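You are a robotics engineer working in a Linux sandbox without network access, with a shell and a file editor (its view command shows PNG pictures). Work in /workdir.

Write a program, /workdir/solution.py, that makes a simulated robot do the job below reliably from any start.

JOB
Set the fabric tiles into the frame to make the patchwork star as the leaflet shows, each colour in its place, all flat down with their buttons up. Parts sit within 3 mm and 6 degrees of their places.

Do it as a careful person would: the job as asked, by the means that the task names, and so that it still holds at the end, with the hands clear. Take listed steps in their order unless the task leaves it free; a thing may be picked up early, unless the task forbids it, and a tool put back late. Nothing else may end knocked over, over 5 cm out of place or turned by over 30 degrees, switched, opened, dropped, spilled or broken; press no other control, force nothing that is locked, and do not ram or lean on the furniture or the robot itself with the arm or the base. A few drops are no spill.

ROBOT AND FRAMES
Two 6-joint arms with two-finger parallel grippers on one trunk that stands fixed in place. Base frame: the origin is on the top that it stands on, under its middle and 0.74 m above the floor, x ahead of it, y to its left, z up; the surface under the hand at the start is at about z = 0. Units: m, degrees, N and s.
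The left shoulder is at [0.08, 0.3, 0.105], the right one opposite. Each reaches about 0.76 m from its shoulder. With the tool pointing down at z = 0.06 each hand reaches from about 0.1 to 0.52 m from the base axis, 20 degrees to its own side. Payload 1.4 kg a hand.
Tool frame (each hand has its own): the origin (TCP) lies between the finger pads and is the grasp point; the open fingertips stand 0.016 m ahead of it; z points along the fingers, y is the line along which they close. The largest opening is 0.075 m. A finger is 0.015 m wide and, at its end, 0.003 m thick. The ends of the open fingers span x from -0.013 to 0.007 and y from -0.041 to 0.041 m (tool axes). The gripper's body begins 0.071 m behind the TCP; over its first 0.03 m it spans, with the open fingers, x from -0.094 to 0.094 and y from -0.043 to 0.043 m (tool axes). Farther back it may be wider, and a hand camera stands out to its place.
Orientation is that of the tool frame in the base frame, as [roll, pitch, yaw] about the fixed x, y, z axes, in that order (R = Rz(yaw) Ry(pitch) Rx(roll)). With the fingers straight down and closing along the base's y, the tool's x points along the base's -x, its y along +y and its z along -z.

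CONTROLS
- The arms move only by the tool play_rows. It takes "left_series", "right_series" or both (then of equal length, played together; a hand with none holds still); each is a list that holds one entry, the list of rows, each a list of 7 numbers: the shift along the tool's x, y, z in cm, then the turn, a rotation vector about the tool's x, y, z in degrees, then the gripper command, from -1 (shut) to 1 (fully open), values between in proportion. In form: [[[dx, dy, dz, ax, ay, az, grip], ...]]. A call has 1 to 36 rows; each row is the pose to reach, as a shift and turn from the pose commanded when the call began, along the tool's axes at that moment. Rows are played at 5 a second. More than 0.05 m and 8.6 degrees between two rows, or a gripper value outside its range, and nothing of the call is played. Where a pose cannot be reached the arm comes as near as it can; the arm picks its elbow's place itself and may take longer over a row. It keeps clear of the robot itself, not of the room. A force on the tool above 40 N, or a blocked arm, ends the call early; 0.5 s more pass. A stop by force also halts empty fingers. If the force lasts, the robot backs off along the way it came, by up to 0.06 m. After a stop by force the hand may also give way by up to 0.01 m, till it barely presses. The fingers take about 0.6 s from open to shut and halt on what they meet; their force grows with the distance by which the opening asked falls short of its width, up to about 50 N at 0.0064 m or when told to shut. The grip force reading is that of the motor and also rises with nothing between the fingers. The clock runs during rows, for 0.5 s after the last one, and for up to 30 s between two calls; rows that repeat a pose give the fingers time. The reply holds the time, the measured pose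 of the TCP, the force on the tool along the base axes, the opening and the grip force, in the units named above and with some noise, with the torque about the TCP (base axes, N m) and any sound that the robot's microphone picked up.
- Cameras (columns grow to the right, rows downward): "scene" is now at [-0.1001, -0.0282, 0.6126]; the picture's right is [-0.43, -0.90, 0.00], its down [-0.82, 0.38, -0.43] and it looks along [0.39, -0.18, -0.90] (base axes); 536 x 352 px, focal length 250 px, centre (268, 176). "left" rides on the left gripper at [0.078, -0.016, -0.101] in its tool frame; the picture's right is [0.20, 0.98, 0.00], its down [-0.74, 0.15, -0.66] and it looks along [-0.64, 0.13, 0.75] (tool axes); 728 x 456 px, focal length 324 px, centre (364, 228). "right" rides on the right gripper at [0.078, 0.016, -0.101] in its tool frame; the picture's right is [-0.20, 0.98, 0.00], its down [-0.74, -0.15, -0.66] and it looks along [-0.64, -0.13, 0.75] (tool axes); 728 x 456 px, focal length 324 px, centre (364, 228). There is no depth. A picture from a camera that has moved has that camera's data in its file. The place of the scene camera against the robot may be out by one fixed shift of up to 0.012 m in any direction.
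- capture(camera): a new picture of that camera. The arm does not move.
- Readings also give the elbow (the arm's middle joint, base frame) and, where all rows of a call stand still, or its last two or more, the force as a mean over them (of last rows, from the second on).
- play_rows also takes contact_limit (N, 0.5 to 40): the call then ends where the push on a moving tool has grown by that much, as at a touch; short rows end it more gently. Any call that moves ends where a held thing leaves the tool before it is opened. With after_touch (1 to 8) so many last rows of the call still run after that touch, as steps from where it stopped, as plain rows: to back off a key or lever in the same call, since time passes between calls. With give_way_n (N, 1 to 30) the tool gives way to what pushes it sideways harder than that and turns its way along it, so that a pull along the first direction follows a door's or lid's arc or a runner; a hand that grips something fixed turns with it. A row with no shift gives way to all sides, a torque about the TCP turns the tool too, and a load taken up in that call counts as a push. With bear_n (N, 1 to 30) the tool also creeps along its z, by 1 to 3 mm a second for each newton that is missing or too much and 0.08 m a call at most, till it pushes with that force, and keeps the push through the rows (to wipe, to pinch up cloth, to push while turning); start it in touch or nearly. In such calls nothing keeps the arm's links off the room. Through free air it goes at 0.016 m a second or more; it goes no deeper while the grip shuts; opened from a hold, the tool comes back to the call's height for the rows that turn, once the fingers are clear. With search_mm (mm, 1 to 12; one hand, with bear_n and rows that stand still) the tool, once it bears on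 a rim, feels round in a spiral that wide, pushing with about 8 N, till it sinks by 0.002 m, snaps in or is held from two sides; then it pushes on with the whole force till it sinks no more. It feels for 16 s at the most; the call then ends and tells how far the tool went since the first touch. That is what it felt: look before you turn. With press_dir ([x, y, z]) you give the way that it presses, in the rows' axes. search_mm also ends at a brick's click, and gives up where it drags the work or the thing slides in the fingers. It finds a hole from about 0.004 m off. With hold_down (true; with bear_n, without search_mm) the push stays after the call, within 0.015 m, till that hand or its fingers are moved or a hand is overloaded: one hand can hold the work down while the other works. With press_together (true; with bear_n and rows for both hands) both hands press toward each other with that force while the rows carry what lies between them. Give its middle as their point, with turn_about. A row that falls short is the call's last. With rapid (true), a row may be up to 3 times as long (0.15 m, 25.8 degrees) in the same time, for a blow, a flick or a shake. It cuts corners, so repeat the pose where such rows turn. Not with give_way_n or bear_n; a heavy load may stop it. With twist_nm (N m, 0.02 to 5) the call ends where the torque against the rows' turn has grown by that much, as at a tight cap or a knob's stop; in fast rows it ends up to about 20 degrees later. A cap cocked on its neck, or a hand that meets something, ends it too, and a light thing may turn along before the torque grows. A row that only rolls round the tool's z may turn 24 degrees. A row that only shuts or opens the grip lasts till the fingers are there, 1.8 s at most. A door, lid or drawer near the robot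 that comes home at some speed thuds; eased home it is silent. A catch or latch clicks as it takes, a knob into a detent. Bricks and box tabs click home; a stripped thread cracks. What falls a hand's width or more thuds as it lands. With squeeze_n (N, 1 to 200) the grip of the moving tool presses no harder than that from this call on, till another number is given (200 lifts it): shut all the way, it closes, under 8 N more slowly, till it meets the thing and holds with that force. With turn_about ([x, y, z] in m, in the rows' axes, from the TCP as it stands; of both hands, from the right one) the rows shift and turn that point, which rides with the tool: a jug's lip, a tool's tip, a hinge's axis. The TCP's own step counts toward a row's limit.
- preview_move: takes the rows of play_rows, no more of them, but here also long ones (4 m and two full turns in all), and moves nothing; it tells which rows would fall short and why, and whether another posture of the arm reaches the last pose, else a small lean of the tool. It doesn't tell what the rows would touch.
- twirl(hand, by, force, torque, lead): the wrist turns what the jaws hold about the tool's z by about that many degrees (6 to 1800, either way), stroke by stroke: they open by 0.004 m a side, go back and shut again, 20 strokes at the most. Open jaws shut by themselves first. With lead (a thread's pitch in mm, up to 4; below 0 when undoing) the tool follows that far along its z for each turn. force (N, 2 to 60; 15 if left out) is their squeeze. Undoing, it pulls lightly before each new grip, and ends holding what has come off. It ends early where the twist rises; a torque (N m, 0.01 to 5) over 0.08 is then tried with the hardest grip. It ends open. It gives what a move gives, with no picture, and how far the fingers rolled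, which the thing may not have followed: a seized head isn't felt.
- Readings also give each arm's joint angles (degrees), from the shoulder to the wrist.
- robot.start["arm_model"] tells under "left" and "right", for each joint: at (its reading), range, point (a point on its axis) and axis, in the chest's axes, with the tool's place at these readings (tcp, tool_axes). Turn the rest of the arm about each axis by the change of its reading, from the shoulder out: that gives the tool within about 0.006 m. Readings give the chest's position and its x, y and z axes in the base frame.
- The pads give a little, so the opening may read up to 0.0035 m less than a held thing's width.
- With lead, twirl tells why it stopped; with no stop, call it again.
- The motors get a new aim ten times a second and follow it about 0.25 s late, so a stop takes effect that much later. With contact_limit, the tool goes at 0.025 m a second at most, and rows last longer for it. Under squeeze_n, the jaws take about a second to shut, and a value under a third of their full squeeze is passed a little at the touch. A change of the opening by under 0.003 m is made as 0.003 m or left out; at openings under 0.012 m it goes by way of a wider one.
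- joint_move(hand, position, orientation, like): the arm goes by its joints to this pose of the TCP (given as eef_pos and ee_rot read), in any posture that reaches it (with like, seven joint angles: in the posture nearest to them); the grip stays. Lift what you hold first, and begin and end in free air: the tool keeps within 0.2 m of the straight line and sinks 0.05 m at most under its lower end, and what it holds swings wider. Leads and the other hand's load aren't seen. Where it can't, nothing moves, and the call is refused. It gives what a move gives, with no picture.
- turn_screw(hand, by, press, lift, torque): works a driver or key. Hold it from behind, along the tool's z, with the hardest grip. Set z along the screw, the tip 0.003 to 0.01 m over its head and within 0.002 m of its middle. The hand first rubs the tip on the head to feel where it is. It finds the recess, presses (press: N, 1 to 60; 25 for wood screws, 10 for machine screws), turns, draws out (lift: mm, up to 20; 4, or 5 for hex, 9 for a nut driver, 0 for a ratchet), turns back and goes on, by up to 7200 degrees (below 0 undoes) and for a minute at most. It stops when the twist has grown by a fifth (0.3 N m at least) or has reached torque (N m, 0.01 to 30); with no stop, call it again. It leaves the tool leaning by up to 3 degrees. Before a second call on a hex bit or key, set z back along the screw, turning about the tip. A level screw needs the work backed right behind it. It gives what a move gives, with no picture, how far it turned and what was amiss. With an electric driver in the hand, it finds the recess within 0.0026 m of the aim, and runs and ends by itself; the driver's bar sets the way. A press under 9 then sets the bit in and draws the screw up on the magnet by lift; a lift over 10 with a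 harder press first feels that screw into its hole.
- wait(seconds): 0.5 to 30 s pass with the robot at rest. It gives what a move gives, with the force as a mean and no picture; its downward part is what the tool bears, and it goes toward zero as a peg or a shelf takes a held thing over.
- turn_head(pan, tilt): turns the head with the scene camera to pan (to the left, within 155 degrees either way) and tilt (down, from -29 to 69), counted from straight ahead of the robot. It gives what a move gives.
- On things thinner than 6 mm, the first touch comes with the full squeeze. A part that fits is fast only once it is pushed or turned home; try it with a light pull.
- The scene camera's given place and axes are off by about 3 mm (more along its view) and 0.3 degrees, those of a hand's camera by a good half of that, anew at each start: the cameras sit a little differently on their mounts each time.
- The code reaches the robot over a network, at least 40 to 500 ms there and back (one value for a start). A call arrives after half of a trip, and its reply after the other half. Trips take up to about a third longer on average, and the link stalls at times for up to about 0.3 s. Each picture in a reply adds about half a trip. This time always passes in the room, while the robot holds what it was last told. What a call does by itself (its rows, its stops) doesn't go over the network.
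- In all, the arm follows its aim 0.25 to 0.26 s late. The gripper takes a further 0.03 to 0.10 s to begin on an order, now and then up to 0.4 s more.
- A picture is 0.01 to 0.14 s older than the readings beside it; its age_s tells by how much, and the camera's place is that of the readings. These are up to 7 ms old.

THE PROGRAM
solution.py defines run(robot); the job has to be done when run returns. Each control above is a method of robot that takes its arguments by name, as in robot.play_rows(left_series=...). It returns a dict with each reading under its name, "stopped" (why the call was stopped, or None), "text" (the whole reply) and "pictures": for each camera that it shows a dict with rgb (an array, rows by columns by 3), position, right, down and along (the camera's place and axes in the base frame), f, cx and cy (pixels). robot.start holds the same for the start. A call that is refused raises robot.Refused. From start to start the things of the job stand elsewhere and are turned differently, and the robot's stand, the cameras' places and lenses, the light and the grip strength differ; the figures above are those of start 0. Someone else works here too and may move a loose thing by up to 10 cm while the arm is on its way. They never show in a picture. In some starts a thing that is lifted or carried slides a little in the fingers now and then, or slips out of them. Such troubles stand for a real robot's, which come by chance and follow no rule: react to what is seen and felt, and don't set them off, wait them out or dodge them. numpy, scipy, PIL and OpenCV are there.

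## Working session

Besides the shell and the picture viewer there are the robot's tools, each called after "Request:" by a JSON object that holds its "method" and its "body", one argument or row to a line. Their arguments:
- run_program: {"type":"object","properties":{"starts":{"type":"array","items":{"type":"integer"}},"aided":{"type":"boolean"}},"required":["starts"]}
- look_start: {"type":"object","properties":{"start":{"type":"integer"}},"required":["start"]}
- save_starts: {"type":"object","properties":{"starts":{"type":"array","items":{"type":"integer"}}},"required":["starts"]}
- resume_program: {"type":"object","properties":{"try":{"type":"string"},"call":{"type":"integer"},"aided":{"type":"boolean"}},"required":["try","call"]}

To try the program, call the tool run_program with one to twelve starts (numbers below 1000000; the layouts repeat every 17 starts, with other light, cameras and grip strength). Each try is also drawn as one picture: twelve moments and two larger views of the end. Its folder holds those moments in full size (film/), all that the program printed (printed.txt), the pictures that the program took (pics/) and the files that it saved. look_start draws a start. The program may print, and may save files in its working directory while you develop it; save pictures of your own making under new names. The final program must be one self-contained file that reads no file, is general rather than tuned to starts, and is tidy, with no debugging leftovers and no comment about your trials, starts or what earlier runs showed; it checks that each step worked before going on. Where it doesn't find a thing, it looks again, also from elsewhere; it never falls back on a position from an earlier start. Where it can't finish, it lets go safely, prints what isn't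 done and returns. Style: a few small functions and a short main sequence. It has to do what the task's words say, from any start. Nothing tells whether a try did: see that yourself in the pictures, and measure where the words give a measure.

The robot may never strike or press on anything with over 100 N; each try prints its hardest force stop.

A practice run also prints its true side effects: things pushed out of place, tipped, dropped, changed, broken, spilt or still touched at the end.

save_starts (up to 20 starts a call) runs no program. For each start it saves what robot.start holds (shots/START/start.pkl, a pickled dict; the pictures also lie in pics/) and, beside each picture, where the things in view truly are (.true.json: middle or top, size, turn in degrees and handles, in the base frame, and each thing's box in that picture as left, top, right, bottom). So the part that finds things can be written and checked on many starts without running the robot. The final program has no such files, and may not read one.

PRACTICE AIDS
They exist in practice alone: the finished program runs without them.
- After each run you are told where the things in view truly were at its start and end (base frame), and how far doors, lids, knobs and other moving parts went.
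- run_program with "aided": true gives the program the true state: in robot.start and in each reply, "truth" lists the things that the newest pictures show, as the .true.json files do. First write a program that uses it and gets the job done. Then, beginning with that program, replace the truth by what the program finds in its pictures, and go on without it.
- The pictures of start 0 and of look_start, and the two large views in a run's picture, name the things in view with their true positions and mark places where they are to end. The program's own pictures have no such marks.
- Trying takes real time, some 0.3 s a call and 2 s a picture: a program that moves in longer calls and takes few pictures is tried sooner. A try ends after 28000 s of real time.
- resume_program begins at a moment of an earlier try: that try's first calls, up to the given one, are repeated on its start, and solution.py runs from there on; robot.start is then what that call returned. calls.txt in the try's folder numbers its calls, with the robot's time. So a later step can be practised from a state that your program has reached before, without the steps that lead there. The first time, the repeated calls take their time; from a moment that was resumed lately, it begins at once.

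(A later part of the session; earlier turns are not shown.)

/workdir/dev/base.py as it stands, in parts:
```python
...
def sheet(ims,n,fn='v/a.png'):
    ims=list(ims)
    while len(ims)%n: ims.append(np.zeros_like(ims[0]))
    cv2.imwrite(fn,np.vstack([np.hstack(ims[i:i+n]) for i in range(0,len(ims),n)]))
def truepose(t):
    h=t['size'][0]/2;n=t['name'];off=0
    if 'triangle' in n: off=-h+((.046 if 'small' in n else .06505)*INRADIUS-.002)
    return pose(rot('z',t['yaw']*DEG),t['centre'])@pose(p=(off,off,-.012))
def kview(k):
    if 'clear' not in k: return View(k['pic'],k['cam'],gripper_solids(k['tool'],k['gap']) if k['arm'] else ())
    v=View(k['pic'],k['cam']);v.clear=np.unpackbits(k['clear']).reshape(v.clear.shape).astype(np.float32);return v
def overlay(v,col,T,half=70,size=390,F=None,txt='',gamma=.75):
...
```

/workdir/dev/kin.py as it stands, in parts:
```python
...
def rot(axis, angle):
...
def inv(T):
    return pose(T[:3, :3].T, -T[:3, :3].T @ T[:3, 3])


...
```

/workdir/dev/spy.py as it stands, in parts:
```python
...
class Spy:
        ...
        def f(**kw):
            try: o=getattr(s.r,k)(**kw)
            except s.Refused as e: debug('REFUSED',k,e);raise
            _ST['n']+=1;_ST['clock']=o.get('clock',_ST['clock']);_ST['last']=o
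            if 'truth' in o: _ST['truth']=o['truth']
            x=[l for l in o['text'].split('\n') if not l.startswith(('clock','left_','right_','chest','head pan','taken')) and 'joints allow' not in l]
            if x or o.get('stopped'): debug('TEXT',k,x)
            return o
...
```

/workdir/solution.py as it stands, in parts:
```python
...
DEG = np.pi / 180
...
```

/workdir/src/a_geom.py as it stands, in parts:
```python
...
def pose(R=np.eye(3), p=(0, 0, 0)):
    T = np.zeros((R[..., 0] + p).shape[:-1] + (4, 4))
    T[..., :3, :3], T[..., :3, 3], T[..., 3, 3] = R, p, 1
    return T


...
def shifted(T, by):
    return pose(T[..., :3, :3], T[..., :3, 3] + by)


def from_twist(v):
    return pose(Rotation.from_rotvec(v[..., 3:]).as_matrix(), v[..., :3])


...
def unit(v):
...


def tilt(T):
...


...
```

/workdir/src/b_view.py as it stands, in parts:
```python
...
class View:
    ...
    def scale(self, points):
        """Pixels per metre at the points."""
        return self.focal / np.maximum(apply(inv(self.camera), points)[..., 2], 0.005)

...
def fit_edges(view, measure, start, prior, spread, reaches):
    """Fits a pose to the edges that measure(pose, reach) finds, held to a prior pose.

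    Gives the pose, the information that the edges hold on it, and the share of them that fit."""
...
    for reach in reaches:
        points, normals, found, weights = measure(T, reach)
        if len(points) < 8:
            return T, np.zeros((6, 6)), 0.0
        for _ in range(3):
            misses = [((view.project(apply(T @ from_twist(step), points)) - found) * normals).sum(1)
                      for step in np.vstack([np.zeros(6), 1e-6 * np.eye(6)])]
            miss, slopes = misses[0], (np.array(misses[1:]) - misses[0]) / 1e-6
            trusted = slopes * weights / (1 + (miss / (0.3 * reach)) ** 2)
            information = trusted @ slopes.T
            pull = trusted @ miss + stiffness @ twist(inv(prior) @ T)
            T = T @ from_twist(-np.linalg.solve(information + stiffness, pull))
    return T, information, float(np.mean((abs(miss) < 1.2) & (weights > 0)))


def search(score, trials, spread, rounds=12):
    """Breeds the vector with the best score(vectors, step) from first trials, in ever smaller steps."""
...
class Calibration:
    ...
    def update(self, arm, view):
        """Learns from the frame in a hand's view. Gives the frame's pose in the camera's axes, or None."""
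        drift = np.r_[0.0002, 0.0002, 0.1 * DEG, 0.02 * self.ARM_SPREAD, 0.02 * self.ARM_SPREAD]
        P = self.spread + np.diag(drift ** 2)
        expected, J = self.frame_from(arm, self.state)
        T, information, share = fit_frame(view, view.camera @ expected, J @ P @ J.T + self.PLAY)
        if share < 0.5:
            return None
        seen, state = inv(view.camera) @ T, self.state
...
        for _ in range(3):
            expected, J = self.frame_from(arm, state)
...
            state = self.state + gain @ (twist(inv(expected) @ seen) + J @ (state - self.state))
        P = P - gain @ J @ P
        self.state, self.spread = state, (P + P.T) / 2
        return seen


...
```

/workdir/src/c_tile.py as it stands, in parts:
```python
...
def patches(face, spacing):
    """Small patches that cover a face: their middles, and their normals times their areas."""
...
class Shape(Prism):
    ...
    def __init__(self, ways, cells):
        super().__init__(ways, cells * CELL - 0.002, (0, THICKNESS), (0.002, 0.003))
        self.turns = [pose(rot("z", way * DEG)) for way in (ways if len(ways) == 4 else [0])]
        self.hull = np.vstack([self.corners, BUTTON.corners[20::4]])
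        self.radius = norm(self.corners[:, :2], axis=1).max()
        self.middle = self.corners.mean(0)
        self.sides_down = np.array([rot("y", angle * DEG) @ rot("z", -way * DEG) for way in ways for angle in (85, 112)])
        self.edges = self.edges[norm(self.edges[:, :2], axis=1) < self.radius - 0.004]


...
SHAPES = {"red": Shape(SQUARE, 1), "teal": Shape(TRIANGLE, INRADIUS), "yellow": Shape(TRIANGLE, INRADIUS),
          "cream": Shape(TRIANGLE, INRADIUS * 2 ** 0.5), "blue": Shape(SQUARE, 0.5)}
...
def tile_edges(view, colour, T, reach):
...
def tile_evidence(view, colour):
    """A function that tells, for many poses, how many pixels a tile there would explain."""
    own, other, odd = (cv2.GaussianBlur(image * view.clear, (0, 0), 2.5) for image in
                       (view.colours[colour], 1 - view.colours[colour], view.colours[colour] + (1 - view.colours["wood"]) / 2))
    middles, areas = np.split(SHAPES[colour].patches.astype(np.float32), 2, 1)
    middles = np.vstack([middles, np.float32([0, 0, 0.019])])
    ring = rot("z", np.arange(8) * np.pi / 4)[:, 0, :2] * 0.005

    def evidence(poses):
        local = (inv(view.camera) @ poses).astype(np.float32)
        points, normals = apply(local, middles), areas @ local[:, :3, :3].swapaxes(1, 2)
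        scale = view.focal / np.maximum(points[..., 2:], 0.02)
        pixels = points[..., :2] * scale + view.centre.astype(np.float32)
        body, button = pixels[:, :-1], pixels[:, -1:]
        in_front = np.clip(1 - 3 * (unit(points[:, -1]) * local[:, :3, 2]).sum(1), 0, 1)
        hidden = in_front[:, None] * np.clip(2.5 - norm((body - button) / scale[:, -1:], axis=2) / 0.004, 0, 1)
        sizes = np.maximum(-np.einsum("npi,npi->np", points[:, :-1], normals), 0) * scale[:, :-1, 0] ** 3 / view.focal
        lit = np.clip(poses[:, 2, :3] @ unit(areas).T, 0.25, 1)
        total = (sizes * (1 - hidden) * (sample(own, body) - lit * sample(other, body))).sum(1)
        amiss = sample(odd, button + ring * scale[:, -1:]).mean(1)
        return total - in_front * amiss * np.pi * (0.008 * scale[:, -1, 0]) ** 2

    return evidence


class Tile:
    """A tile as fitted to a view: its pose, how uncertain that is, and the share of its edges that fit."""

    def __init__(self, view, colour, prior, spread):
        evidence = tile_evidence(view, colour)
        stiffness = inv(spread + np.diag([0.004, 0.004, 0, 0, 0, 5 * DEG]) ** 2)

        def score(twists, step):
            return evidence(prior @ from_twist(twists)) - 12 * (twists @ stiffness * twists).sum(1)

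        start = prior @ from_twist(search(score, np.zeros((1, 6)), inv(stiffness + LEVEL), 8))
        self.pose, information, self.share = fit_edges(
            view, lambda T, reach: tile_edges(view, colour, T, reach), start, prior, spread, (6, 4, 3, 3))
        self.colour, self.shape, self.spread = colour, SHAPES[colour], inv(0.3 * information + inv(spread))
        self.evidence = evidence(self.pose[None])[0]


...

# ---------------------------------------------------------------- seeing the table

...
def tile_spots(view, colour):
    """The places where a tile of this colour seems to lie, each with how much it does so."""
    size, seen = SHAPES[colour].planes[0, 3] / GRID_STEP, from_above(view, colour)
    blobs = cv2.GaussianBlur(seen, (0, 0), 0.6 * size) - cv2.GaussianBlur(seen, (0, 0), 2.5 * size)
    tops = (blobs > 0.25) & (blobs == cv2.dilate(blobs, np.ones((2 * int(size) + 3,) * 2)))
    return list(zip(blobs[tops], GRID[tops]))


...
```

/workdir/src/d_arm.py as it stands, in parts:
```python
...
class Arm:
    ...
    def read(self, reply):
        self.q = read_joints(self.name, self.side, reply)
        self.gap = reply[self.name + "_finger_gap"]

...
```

View /workdir/v/a.png

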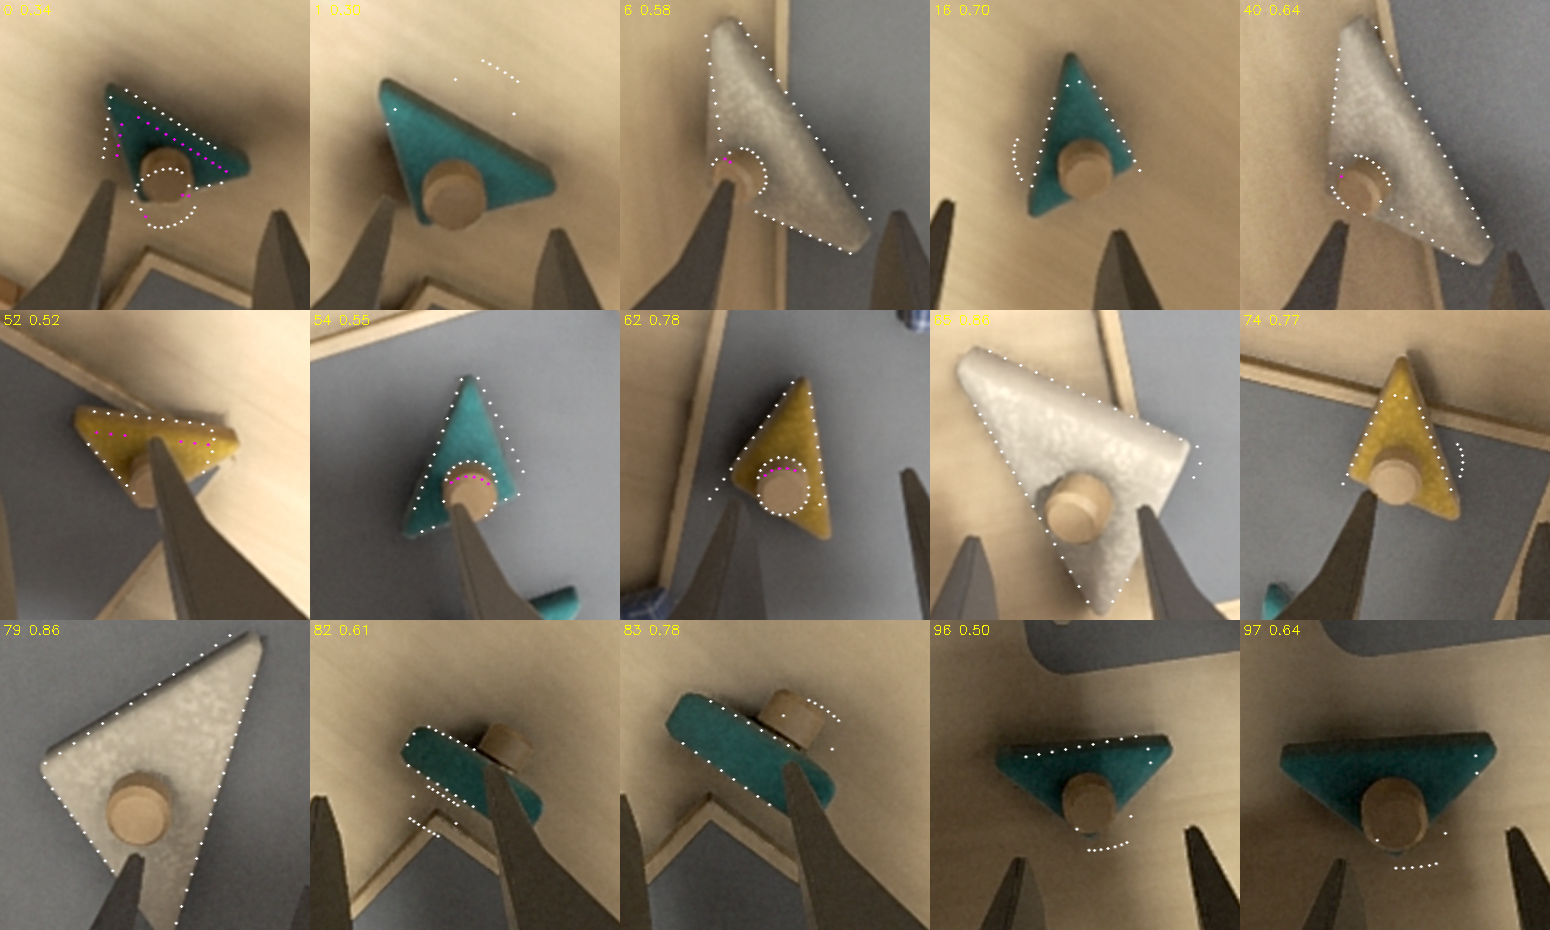

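```bash
cd /workdir && python3 - <<'E'
s=open('/workdir/src/b_view.py').read()
s=s.replace("return T, np.zeros((6, 6)), 0.0","return T, np.zeros((6, 6)), np.zeros(1, bool)").replace("return T, information, float(np.mean((abs(miss) < 1.2) & (weights > 0)))","return T, information, (abs(miss) < 1.3) & (weights > 0)")
s=s.replace("and the share of them that fit.","and which of them fit.").replace("T, information, share = fit_frame","T, information, fits = fit_frame").replace("if share < 0.5:","if fits.mean() < 0.5:")
open('/workdir/src/b_view.py','w').write(s)
s=open('/workdir/src/c_tile.py').read()
s=s.replace("unit(areas).T, 0.25, 1)","unit(areas).T, 0.4, 0.8)").replace("(0, 0), 2.5) for image","(0, 0), 1.5) for image")
s=s.replace('''        self.sides_down = np.array([rot("y", angle * DEG) @ rot("z", -way * DEG) for way in ways for angle in (85, 112)])
''','''        self.tipped = np.array([rot("y", angle * DEG) @ rot("z", -way * DEG) for way in ways for angle in (88, 112, 155)])
''')
a=s.index('class Tile:');b=s.index('# ---------------------------------------------------------------- seeing the table')
s=s[:a]+'''def spread_of(across, height, lean, turn):
    return np.diag([across, across, height, lean * DEG, lean * DEG, turn * DEG]) ** 2


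class Tile:
    """A tile fitted to a view near a prior pose: its pose, how uncertain that is, and how well it fits."""

    def __init__(self, view, colour, prior, spread):
        evidence, loose = tile_evidence(view, colour), inv(inv(spread) + inv(spread_of(0.004, 0.0005, 3, 6)))

        def score(twists, step):
            return evidence(prior @ from_twist(twists)) - 8 * (twists @ inv(loose) * twists).sum(1)

        start = prior @ from_twist(search(score, np.zeros((1, 6)), loose, 7))
        self.pose, information, fits = fit_edges(
            view, lambda T, reach: tile_edges(view, colour, T, reach), start, prior, spread, (8, 5, 3, 3))
        self.colour, self.shape, self.spread = colour, SHAPES[colour], inv(0.3 * information + inv(spread))
        face = self.shape.patches[:, 5].clip(0).sum() * view.scale(self.pose[:3, 3]) ** 2
        self.share, self.cover = fits.mean(), evidence(self.pose[None])[0] / face
        self.support = (fits.sum() - 0.5 * (~fits).sum()) * max(self.cover, 0)

    def refit(self, view):
        return Tile(view, self.colour, self.pose, self.spread + spread_of(0.0012, 0.0008, 0.5, 0.5))


FLAT = np.eye(3)[None]
SLOPING = rot("y", 22 * DEG) @ rot("z", np.arange(8) * 45 * DEG)


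def find_tile(views, colour, point, ground, rests):
    """The tile near a point that best explains the views, if it rests in about one of the given ways."""
    shape, found = SHAPES[colour], []
    turns = (rot("z", np.arange(0, 360, 12) * DEG)[:, None] @ rests).reshape(-1, 3, 3)
    places = point - turns @ shape.middle
    places[:, 2] = ground - (turns[:, 2] @ shape.hull.T).min(1)
    poses, evidences = pose(turns, places), [tile_evidence(view, colour) for view in views]
    for step in (0.009, 0.005, 0.003, 0.0015):
        trials = shifted(poses[:, None], step * np.mgrid[-1:2, -1:2, 0:1].reshape(3, -1).T)
        scores = sum(evidence(trials.reshape(-1, 4, 4)) for evidence in evidences).reshape(len(poses), -1)
        poses = trials[np.arange(len(poses)), scores.argmax(1)][np.argsort(-scores.max(1))[:15 + len(poses) // 2]]
    while len(poses) and len(found) < 2 + len(rests):
        tiles = [Tile(views[0], colour, poses[0], spread_of(0.005, 0.005, 3 if rests is FLAT else 9, 9))]
        for view in views[1:]:
            tiles.append(tiles[-1].refit(view))
        tiles[-1].support, tiles[-1].share = np.mean([(tile.support, tile.share) for tile in tiles], 0)
        found.append(tiles[-1])
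        alike = np.einsum("nij,kij->nk", poses[:, :3, :3], (poses[0] @ shape.turns)[:, :3, :3]).max(1)
        poses = poses[alike < 1 + 2 * np.cos(25 * DEG)]
    return max(found, key=lambda tile: tile.support)


'''+s[b:]
s=s.replace('self.turns = [pose(rot("z", way * DEG)) for way in (ways if len(ways) == 4 else [0])]','self.turns = pose(rot("z", np.array(ways if len(ways) == 4 else [0]) * DEG))')
open('/workdir/src/c_tile.py','w').write(s)
E
cat > /tmp/e.py <<'E'
exec(open('/workdir/dev/base.py').read())
S=pickle.load(open('dev/S.pkl','rb'));ims=[];t0=time.time();R=[]
for i,d in enumerate(S):
    v=kview(d);col=d['col'];t=d['target'];sp=tile_spots(v,col)
    sp=[s for s in sp if norm((s[1]-t['centre'])[:2])<.05]
    if not sp: continue
    sc,p=max(sp,key=lambda s:s[0]);F=[find_tile([v],col,p,.005,FLAT)]
    if F[0].share<.75 or tilt(F[0].pose)>5*DEG: F.append(find_tile([v],col,p,.003,SLOPING))
    if max(f.share for f in F)<.7: F.append(find_tile([v],col,p,.003,SHAPES[col].tipped))
    T=max(zip(F,(1,.9,.8)),key=lambda f:f[0].support*f[1])[0]
    sym=90 if col in('red','blue') else 360;ey=(np.arctan2(T.pose[1,0],T.pose[0,0])/DEG-t['yaw']+sym/2)%sym-sym/2;et=tilt(T.pose)/DEG-t['tilt']
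    R.append((T.cover,T.share,abs(ey),abs(et),(T.pose[2,3]-truepose(t)[2,3])*1000))
    bad=abs(ey)>5 or abs(et)>7 or T.share<.62
    if bad or t['tilt']>30:
        print(i,col,'yaw %.0f tilt %.0f true %d'%(ey,tilt(T.pose)/DEG,t['tilt']),['%.0f %.2f %.2f'%(f.support,f.share,f.cover) for f in F]);ims.append(overlay(v,col,T.pose,140 if col=='red' else 70,310,txt='%d %.2f'%(i,T.share)))
print((time.time()-t0)/len(S));print(np.percentile(R,[0,5,50,95,100],0).T)
sheet(ims[:15],5)
E
python3 /tmp/e.py
```

```text
0 teal yaw -1 tilt 1 true 0 ['9 0.61 0.34', '5 0.59 0.25', '2 0.54 0.21']
4 blue yaw -7 tilt 3 true 0 ['26 0.77 0.64']
18 yellow yaw -2 tilt 6 true 15 ['11 0.62 0.52', '16 0.72 0.54']
79 cream yaw -0 tilt 8 true 0 ['27 0.70 0.76', '44 0.94 0.75']
82 teal yaw 14 tilt 76 true 109 ['1 0.46 0.14', '2 0.50 0.15', '4 0.81 0.25']
83 teal yaw -6 tilt 111 true 109 ['-0 0.32 0.16', '2 0.47 0.17', '7 0.84 0.35']
110 teal yaw -0 tilt 35 true 36 ['4 0.59 0.27', '16 0.81 0.52']
111 teal yaw 2 tilt 35 true 36 ['2 0.45 0.32', '24 0.98 0.57']
188 yellow yaw 1 tilt 89 true 90 ['3 0.45 0.44', '5 0.55 0.38', '17 0.71 0.45']
189 yellow yaw -1 tilt 87 true 90 ['-1 0.28 0.34', '2 0.40 0.45', '13 0.56 0.55']
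0.4153051221370697
[[  0.25   0.4    0.61   0.83   0.91]
 [  0.56   0.75   0.87   0.98   1.  ]
 [  0.     0.06   0.86   2.8   13.53]
 [  0.08   0.5    1.8    4.64  33.36]
 [-11.08  -7.16  -2.91   2.95  21.6 ]]
```

View /workdir/v/a.png

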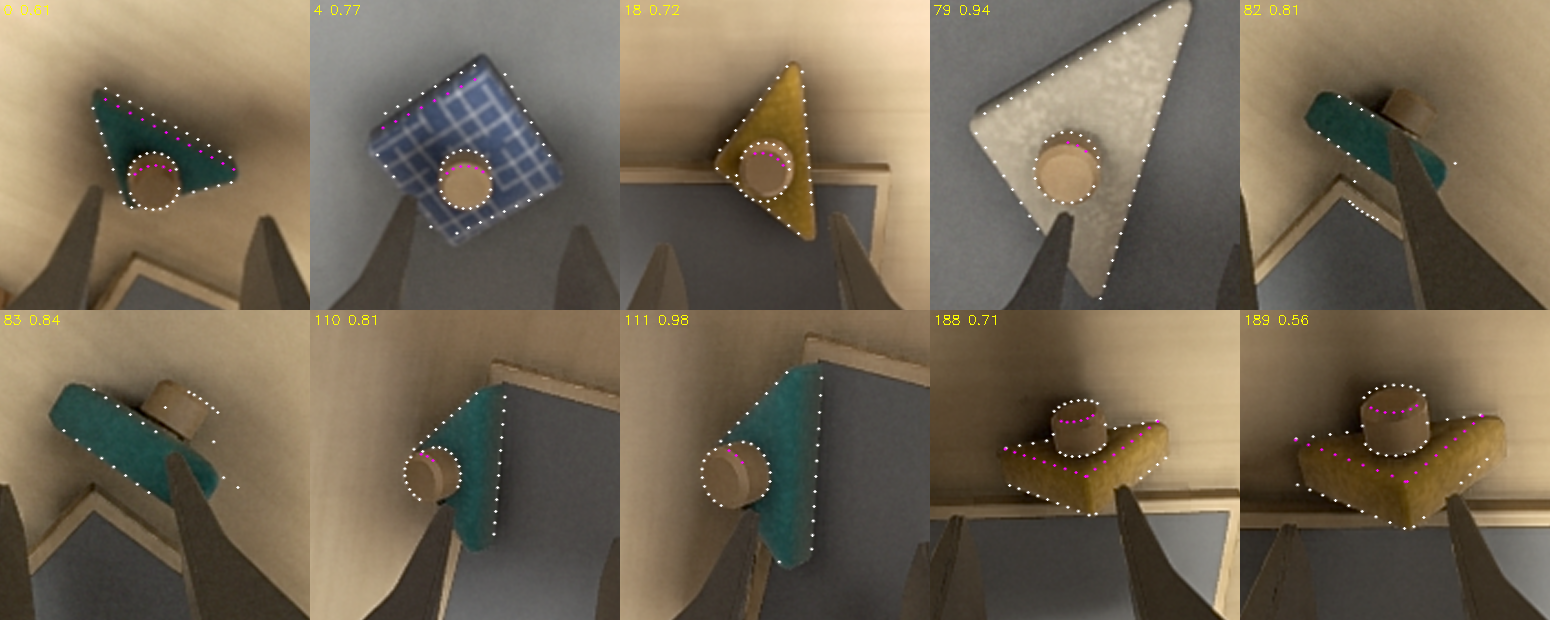

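```bash
cd /workdir && ls && wc -l src/*.py dev/*.py && cat src/a_geom.py src/b_view.py
```

```text
dev
pics
runs
shots
solution.py
src
start0
v
  105 src/a_geom.py
  237 src/b_view.py
  293 src/c_tile.py
  107 src/d_arm.py
   36 dev/base.py
   32 dev/e1.py
   17 dev/e2.py
   52 dev/e3.py
   82 dev/e4.py
   57 dev/e5.py
   18 dev/e6.py
   98 dev/ffit.py
   21 dev/kfit.py
   39 dev/kfit2.py
   99 dev/kin.py
   17 dev/showkeep.py
   23 dev/spy.py
   39 dev/tune.py
 1372 total
"""Sets the fabric tiles into the frame to make the patchwork star of the leaflet."""
from functools import cached_property

import cv2
import numpy as np
from numpy.linalg import inv, norm
from scipy.spatial.transform import Rotation

DEG = np.pi / 180
UP = np.array([0.0, 0.0, 1.0])


# ---------------------------------------------------------------- poses

def rot(axis, angle):
    i, j = {"x": (1, 2), "y": (2, 0), "z": (0, 1)}[axis]
    R = np.zeros(np.shape(angle) + (3, 3))
    R[..., i, i] = R[..., j, j] = np.cos(angle)
    R[..., i, j], R[..., j, i], R[..., 3 - i - j, 3 - i - j] = -np.sin(angle), np.sin(angle), 1
    return R


def pose(R=np.eye(3), p=(0, 0, 0)):
    T = np.zeros((R[..., 0] + p).shape[:-1] + (4, 4))
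    T[..., :3, :3], T[..., :3, 3], T[..., 3, 3] = R, p, 1
    return T


def apply(T, points):
    """The points as one pose, or each of many, carries them."""
    return np.asarray(points) @ T[..., :3, :3].swapaxes(-1, -2) + (T[:3, 3] if T.ndim == 2 else T[..., None, :3, 3])


def shifted(T, by):
    return pose(T[..., :3, :3], T[..., :3, 3] + by)


def from_twist(v):
    return pose(Rotation.from_rotvec(v[..., 3:]).as_matrix(), v[..., :3])


def twist(T):
    """The shift and the rotation vector of a pose."""
    return np.r_[T[:3, 3], Rotation.from_matrix(T[:3, :3]).as_rotvec()]


def unit(v):
    return v / (norm(v, axis=-1, keepdims=True) + 1e-12)


def tilt(T):
    return np.arccos(np.clip(T[..., 2, 2], -1, 1))


def jacobian(function, x, steps):
    """The pose function(x) and how it changes, in its own axes, along each of the steps."""
    T = function(x)
    changes = inv(T) @ np.array([function(x + 1e-6 * step) for step in steps])
    return T, changes[:, [0, 1, 2, 2, 0, 1], [3, 3, 3, 1, 2, 0]].T / 1e-6


# ---------------------------------------------------------------- the arms' geometry
# Joints: azimuth, shoulder, elbow, wrist pitch, wrist yaw, roll. side is 1 (left) or -1 (right).

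FINGERS_DOWN = np.diag([-1.0, 1.0, -1.0])
WRIST_TO_TCP = np.array([0.044, 0.0, 0.1663])
JOINT_RANGE = np.array([[-145, -85, -68, -176, -86, -117], [145, 115, 84.5, -2.5, 86, 117]]) * DEG
JOINT_MARGIN = np.array([3, 3, 3, 2.5, 3, 7]) * DEG


def arm_foot(side):
    return np.array([0.06, 0.3 * side, 0.0])


def arm_chain(side, q):
    """The places of foot, shoulder, elbow, forearm's end and wrist."""
    s, c = np.sin(np.cumsum(q[1:4])), np.cos(np.cumsum(q[1:4]))
    out = np.cumsum([0, 0.02, 0.264 * s[0], 0.245 * c[1] + 0.06 * s[1], -0.074 * s[2]])
    up = np.cumsum([0, 0.105, 0.264 * c[0], 0.06 * c[1] - 0.245 * s[1], -0.074 * c[2]])
    return arm_foot(side) + np.array([out * np.cos(q[0]), out * np.sin(q[0]), up]).T


def forward(side, q):
    R = rot("z", q[0]) @ rot("y", q[1] + q[2] + q[3]) @ rot("x", q[4]) @ rot("z", q[5]) @ FINGERS_DOWN
    return pose(R, arm_chain(side, q)[-1] + R @ WRIST_TO_TCP)


def inverse(side, T):
    """The joint angles for one tool pose or many, whether in range or not."""
    x, y, z = np.moveaxis(T[..., :3, 3] - T[..., :3, :3] @ WRIST_TO_TCP - arm_foot(side), -1, 0)
    M = rot("z", -np.arctan2(y, x)) @ T[..., :3, :3] @ FINGERS_DOWN
    pitch = np.arctan2(M[..., 0, 2], M[..., 2, 2])
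    out, up = np.hypot(x, y) - 0.02 + 0.074 * np.sin(pitch), z - 0.105 + 0.074 * np.cos(pitch)
    a, b = 0.264, np.hypot(0.245, 0.06)
    d = np.clip(np.hypot(out, up), 0.02, a + b - 1e-6)
    shoulder = np.arctan2(out, up) - np.arccos((a * a + d * d - b * b) / (2 * a * d))
    elbow = np.pi - np.arccos((a * a + b * b - d * d) / (2 * a * b)) - np.arctan2(0.245, 0.06)
    return np.stack([np.arctan2(y, x), shoulder, elbow, pitch - shoulder - elbow,
                     np.arcsin(np.clip(-M[..., 1, 2], -1, 1)), np.arctan2(M[..., 1, 0], M[..., 1, 1])], -1)


def in_range(q):
    return ((q > JOINT_RANGE[0] + JOINT_MARGIN) & (q < JOINT_RANGE[1] - JOINT_MARGIN)).all(-1)


# ---------------------------------------------------------------- pictures

class View:
    """A picture, the pose of its camera, and which of its pixels the robot doesn't hide."""

    def __init__(self, picture, camera, solids=(), margin=5):
        self.rgb = picture["rgb"].astype(np.float32)
        self.camera, self.focal = camera, picture["f"]
        self.centre = np.array([picture["cx"], picture["cy"]]) - 0.5
        self.clear = np.zeros(self.rgb.shape[:2], np.float32)
        self.clear[3:-3, 3:-3] = 1
        for solid in solids:
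            self.hide(solid, margin)

    def hide(self, solid, margin):
        if apply(inv(self.camera), solid)[:, 2].max() > 0.02:
            hull = cv2.convexHull(np.clip(self.project(solid), -9000, 9000).round().astype(np.int32))
            cv2.fillConvexPoly(self.clear, hull, 0)
            cv2.polylines(self.clear, [hull], True, 0, 2 * margin + 1)

    def project(self, points):
        local = apply(inv(self.camera), points)
        return local[..., :2] / np.maximum(local[..., 2:], 0.005) * self.focal + self.centre

    def on_plane(self, pixels, height):
        xy = (np.asarray(pixels) - self.centre) / self.focal
        rays = np.concatenate([xy, np.ones_like(xy[..., :1])], -1) @ self.camera[:3, :3].T
        return self.camera[:3, 3] + rays * (height - self.camera[2, 3]) / np.minimum(rays[..., 2:], -0.01)

    def scale(self, points):
        """Pixels per metre at the points."""
        return self.focal / np.maximum(apply(inv(self.camera), points)[..., 2], 0.005)

    @cached_property
    def brightness(self):
        return cv2.GaussianBlur(self.rgb @ np.float32([0.5, 0.4, 0.1]), (0, 0), 0.7)

    @cached_property
    def colours(self):
        return colour_maps(self)


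def camera_pose(picture):
    axes = np.c_[picture["right"], picture["down"], picture["along"]]
    return pose(Rotation.from_matrix(axes).as_matrix(), picture["position"])


def sample(image, pixels):
    """The image's values at an array of pixels of shape (rows, columns, 2)."""
    return cv2.remap(image, pixels.astype(np.float32), None, cv2.INTER_LINEAR)


def peaks(response, offsets):
    """Where each row of the response is highest, between samples, and how high."""
    rows, j = np.arange(len(response)), response[:, 1:-1].argmax(1) + 1
    before, top, after = response[rows, j - 1], response[rows, j], response[rows, j + 1]
    part = np.clip(0.5 * (after - before) / np.maximum(2 * top - before - after, 1e-6), -1, 1)
    return offsets[j] + part * (offsets[1] - offsets[0]), top * (top >= np.maximum(before, after))


def fit_edges(view, measure, start, prior, spread, reaches):
    """Fits a pose to the edges that measure(pose, reach) finds, held to a prior pose.

    Gives the pose, the information that the edges hold on it, and which of them fit."""
    T, stiffness = start, inv(spread)
    for reach in reaches:
        points, normals, found, weights = measure(T, reach)
        if len(points) < 8:
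            return T, np.zeros((6, 6)), np.zeros(1, bool)
        for _ in range(3):
            misses = [((view.project(apply(T @ from_twist(step), points)) - found) * normals).sum(1)
                      for step in np.vstack([np.zeros(6), 1e-6 * np.eye(6)])]
            miss, slopes = misses[0], (np.array(misses[1:]) - misses[0]) / 1e-6
            trusted = slopes * weights / (1 + (miss / (0.3 * reach)) ** 2)
            information = trusted @ slopes.T
            pull = trusted @ miss + stiffness @ twist(inv(prior) @ T)
            T = T @ from_twist(-np.linalg.solve(information + stiffness, pull))
    return T, information, (abs(miss) < 1.3) & (weights > 0)


def search(score, trials, spread, rounds=12):
    """Breeds the vector with the best score(vectors, step) from first trials, in ever smaller steps."""
    random = np.random.default_rng(0)
    for step in 0.78 ** np.arange(rounds):
        best = trials[np.argsort(-score(trials, step))[:int(8 + 40 * step)]]
        changes = random.multivariate_normal(0 * trials[0], spread, 240, check_valid="ignore")
        trials = np.vstack([best, random.choice(best, len(changes)) + step * changes])
    return best[0]


# ---------------------------------------------------------------- the frame

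CELL = 0.046
FRAME_HALF = 0.105
FRAME_FLOOR = 0.010
FRAME_TOP = 0.018
RIB, RIM_INSIDE, RIM_OUTSIDE = range(3)


def frame_lines():
    """Points along the ribs' crests and the rim's edges, the way across each, and its kind."""
    lines = [((CELL, -0.085, 0.016), (CELL, 0.085, 0.016), RIB, 40),
             ((CELL + 0.008, 0.008, 0.016), (CELL + 0.037, 0.037, 0.016), RIB, 10),
             ((CELL + 0.037, -0.037, 0.016), (CELL + 0.008, -0.008, 0.016), RIB, 10),
             ((0.09075, -0.085, FRAME_TOP), (0.09075, 0.085, FRAME_TOP), RIM_INSIDE, 30),
             ((FRAME_HALF, -0.1, FRAME_TOP), (FRAME_HALF, 0.1, FRAME_TOP), RIM_OUTSIDE, 30)]
    rows = [np.r_[R @ point, R @ unit(np.cross(np.subtract(b, a), UP)), kind]
            for R in (rot("z", k * np.pi / 2) for k in range(4))
            for a, b, kind, count in lines for point in np.linspace(a, b, count)]
    rows = np.array(rows)
    return rows[:, :3], rows[:, 3:6], rows[:, 6]


FRAME_POINTS, FRAME_ACROSS, FRAME_KINDS = frame_lines()


def frame_edges(view, T, reach):
    points, across = apply(T, FRAME_POINTS), FRAME_ACROSS @ T[:3, :3].T
    pixels = view.project(points)
    along = unit(view.project(points + 1e-3 * np.cross(across, T[:3, 2])) - pixels)
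    normals = np.c_[along[:, 1], -along[:, 0]]
    offsets = np.arange(-reach, reach + 0.1, 0.5)

    def slope(aside):
        at = pixels[:, None] + normals[:, None] * (offsets + aside[:, None])[..., None]
        return sample(view.brightness, at + normals[:, None] / 2) - sample(view.brightness, at - normals[:, None] / 2)

    half_rib = 0.0014 * view.scale(points) * (FRAME_KINDS == RIB)
    rise, fall = slope(-half_rib), -slope(half_rib)
    ridge = np.where(np.minimum(rise, fall) > 0, 2 * rise * fall / (abs(rise + fall) + 1e-6), 0)
    shift, strength = peaks(np.where((FRAME_KINDS == RIB)[:, None], ridge, rise), offsets)
    faces_away = ((view.camera[:3, 3] - points) * across).sum(1) < -0.003
    seen = (sample(view.clear, pixels[None])[0] > 0.99) & (faces_away | (FRAME_KINDS != RIM_OUTSIDE))
    found = pixels + normals * shift[:, None]
    return FRAME_POINTS[seen], normals[seen], found[seen], 1.0 * (strength[seen] > 2.5)


def fit_frame(view, prior, spread):
    """The frame's pose in a view; where the prior is vague, its ribs are searched for first."""
    start = prior
    if np.trace(spread[:3, :3]) > 0.003 ** 2:
        ridges = cv2.morphologyEx(np.log(view.brightness + 10), cv2.MORPH_TOPHAT, np.ones((13, 13)))
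        ridges = np.clip(ridges, 0, 0.6) * view.clear

        def score(twists, step):
            blur = 1.5 + 4.5 * step
            image = cv2.GaussianBlur(ridges, (0, 0), blur) - cv2.GaussianBlur(ridges, (0, 0), 3 * blur)
            ribs = apply(prior @ from_twist(twists), FRAME_POINTS[FRAME_KINDS == RIB][::2])
            return sample(image, view.project(ribs)).sum(1)

        trials = np.random.default_rng(1).multivariate_normal(np.zeros(6), spread, 5000, check_valid="ignore")
        start = prior @ from_twist(search(score, trials, 0.5 ** 2 * spread))
    return fit_edges(view, lambda T, reach: frame_edges(view, T, reach), start, prior, spread, (8, 5, 3, 2))


# ---------------------------------------------------------------- calibration

class Calibration:
    """A Kalman filter on each arm's errors (joint zeros, sag, camera mount) and the frame's place."""

    ARM_SPREAD = np.r_[[2.5 * DEG] * 6, 0.3 * DEG, 0.4 * DEG, 0.007, 0.007, [0.0013] * 3, [0.15 * DEG] * 3]
    SAG = np.array([0.25 * DEG, 0.5 * DEG, -0.02, -0.015])
    BACKLASH = np.array([0.18, 0.06, 0.0, 0.06, 0.09, 0.05]) * DEG
    PLAY = np.diag([0.0005] * 3 + [0.15 * DEG] * 3) ** 2
    PART = {1: slice(3, 19), -1: slice(19, 35)}

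    def __init__(self):
        self.state = np.zeros(35)
        self.spread = np.diag(np.r_[np.ones(3), self.ARM_SPREAD, self.ARM_SPREAD] ** 2)

    def guess_frame(self, x, y, yaw):
        self.state[:3] = x, y, yaw
        self.spread[:3], self.spread[:, :3] = 0, 0
        self.spread[:3, :3] = np.diag([0.01, 0.01, 2 * DEG]) ** 2

    def frame(self, state=None):
        x, y, yaw = (self.state if state is None else state)[:3]
        return pose(rot("z", yaw), (x, y, 0))

    def joint_errors(self, side, q, state=None):
        own = (self.state if state is None else state)[self.PART[side]]
        angles = q.copy()
        angles[..., 1:4] = np.cumsum(q[..., 1:4], -1) + [0, np.pi / 2, 0]
        return own[:6] + np.r_[0, self.SAG + own[6:10], 0] * np.sin(angles)

    def tool(self, arm, state=None):
        slack = self.BACKLASH * np.clip((arm.aim - arm.q) / (0.2 * DEG), -1, 1)
        return forward(arm.side, arm.q + self.joint_errors(arm.side, arm.q, state) - slack)

    def camera(self, arm, state=None):
        own = (self.state if state is None else state)[self.PART[arm.side]]
        return self.tool(arm, state) @ arm.mount @ from_twist(own[10:])

    def frame_from(self, arm, state):
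        return jacobian(lambda x: inv(self.camera(arm, x)) @ self.frame(x), state, np.eye(len(state)))

    def update(self, arm, view):
        """Learns from the frame in a hand's view. Gives the frame's pose in the camera's axes, or None."""
        drift = np.r_[0.0002, 0.0002, 0.1 * DEG, 0.02 * self.ARM_SPREAD, 0.02 * self.ARM_SPREAD]
        P = self.spread + np.diag(drift ** 2)
        expected, J = self.frame_from(arm, self.state)
        T, information, fits = fit_frame(view, view.camera @ expected, J @ P @ J.T + self.PLAY)
        if fits.mean() < 0.5:
            return None
        seen, state = inv(view.camera) @ T, self.state
        noise = inv(information + np.eye(6)) + self.PLAY
        for _ in range(3):
            expected, J = self.frame_from(arm, state)
            gain = P @ J.T @ inv(J @ P @ J.T + noise)
            state = self.state + gain @ (twist(inv(expected) @ seen) + J @ (state - self.state))
        P = P - gain @ J @ P
        self.state, self.spread = state, (P + P.T) / 2
        return seen


def read_joints(name, side, reply):
    """The joint angles that best agree with both the joints' and the tool's readings."""
    a = reply[name + "_joint angles"]
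    q = np.array([-side * a[0], a[1], a[3] - 90, a[4] - 90, side * (a[5] - 90), side * a[6]]) * DEG
    turn = Rotation.from_euler("xyz", reply[name + "_ee_rot"], degrees=True).as_matrix()
    T, J = jacobian(lambda x: forward(side, x), q, np.eye(6))
    weights = np.array([4.0, 4.0, 4.0, 0.7, 0.7, 0.7]) ** 2
    miss = twist(inv(T) @ pose(turn, reply[name + "_eef_pos"]))
    return q + np.linalg.solve(J.T * weights @ J + np.eye(6), J.T * weights @ miss)


FINGER = np.array([[0.005, 0, 0.016], [-0.003, 0, 0.016], [0.005, 0.003, 0.016], [-0.003, 0.003, 0.016],
                   [0.003, 0.009, -0.004], [-0.016, 0, 0.0], [-0.07, 0, -0.05], [-0.065, 0.03, -0.066],
                   [0.0, 0, -0.055], [0.0, 0.023, -0.055], [-0.03, 0.026, -0.071], [-0.03, 0, -0.071]])
PALM = np.array([[x, y, z] for x in (-0.09, -0.022) for y in (-0.046, 0.046) for z in (-0.1, -0.064)])


def gripper_solids(tool, gap):
    finger = FINGER + [0, gap / 2, 0]
    return [apply(tool, part) for part in (finger, finger * [1, -1, 1], PALM)]
```

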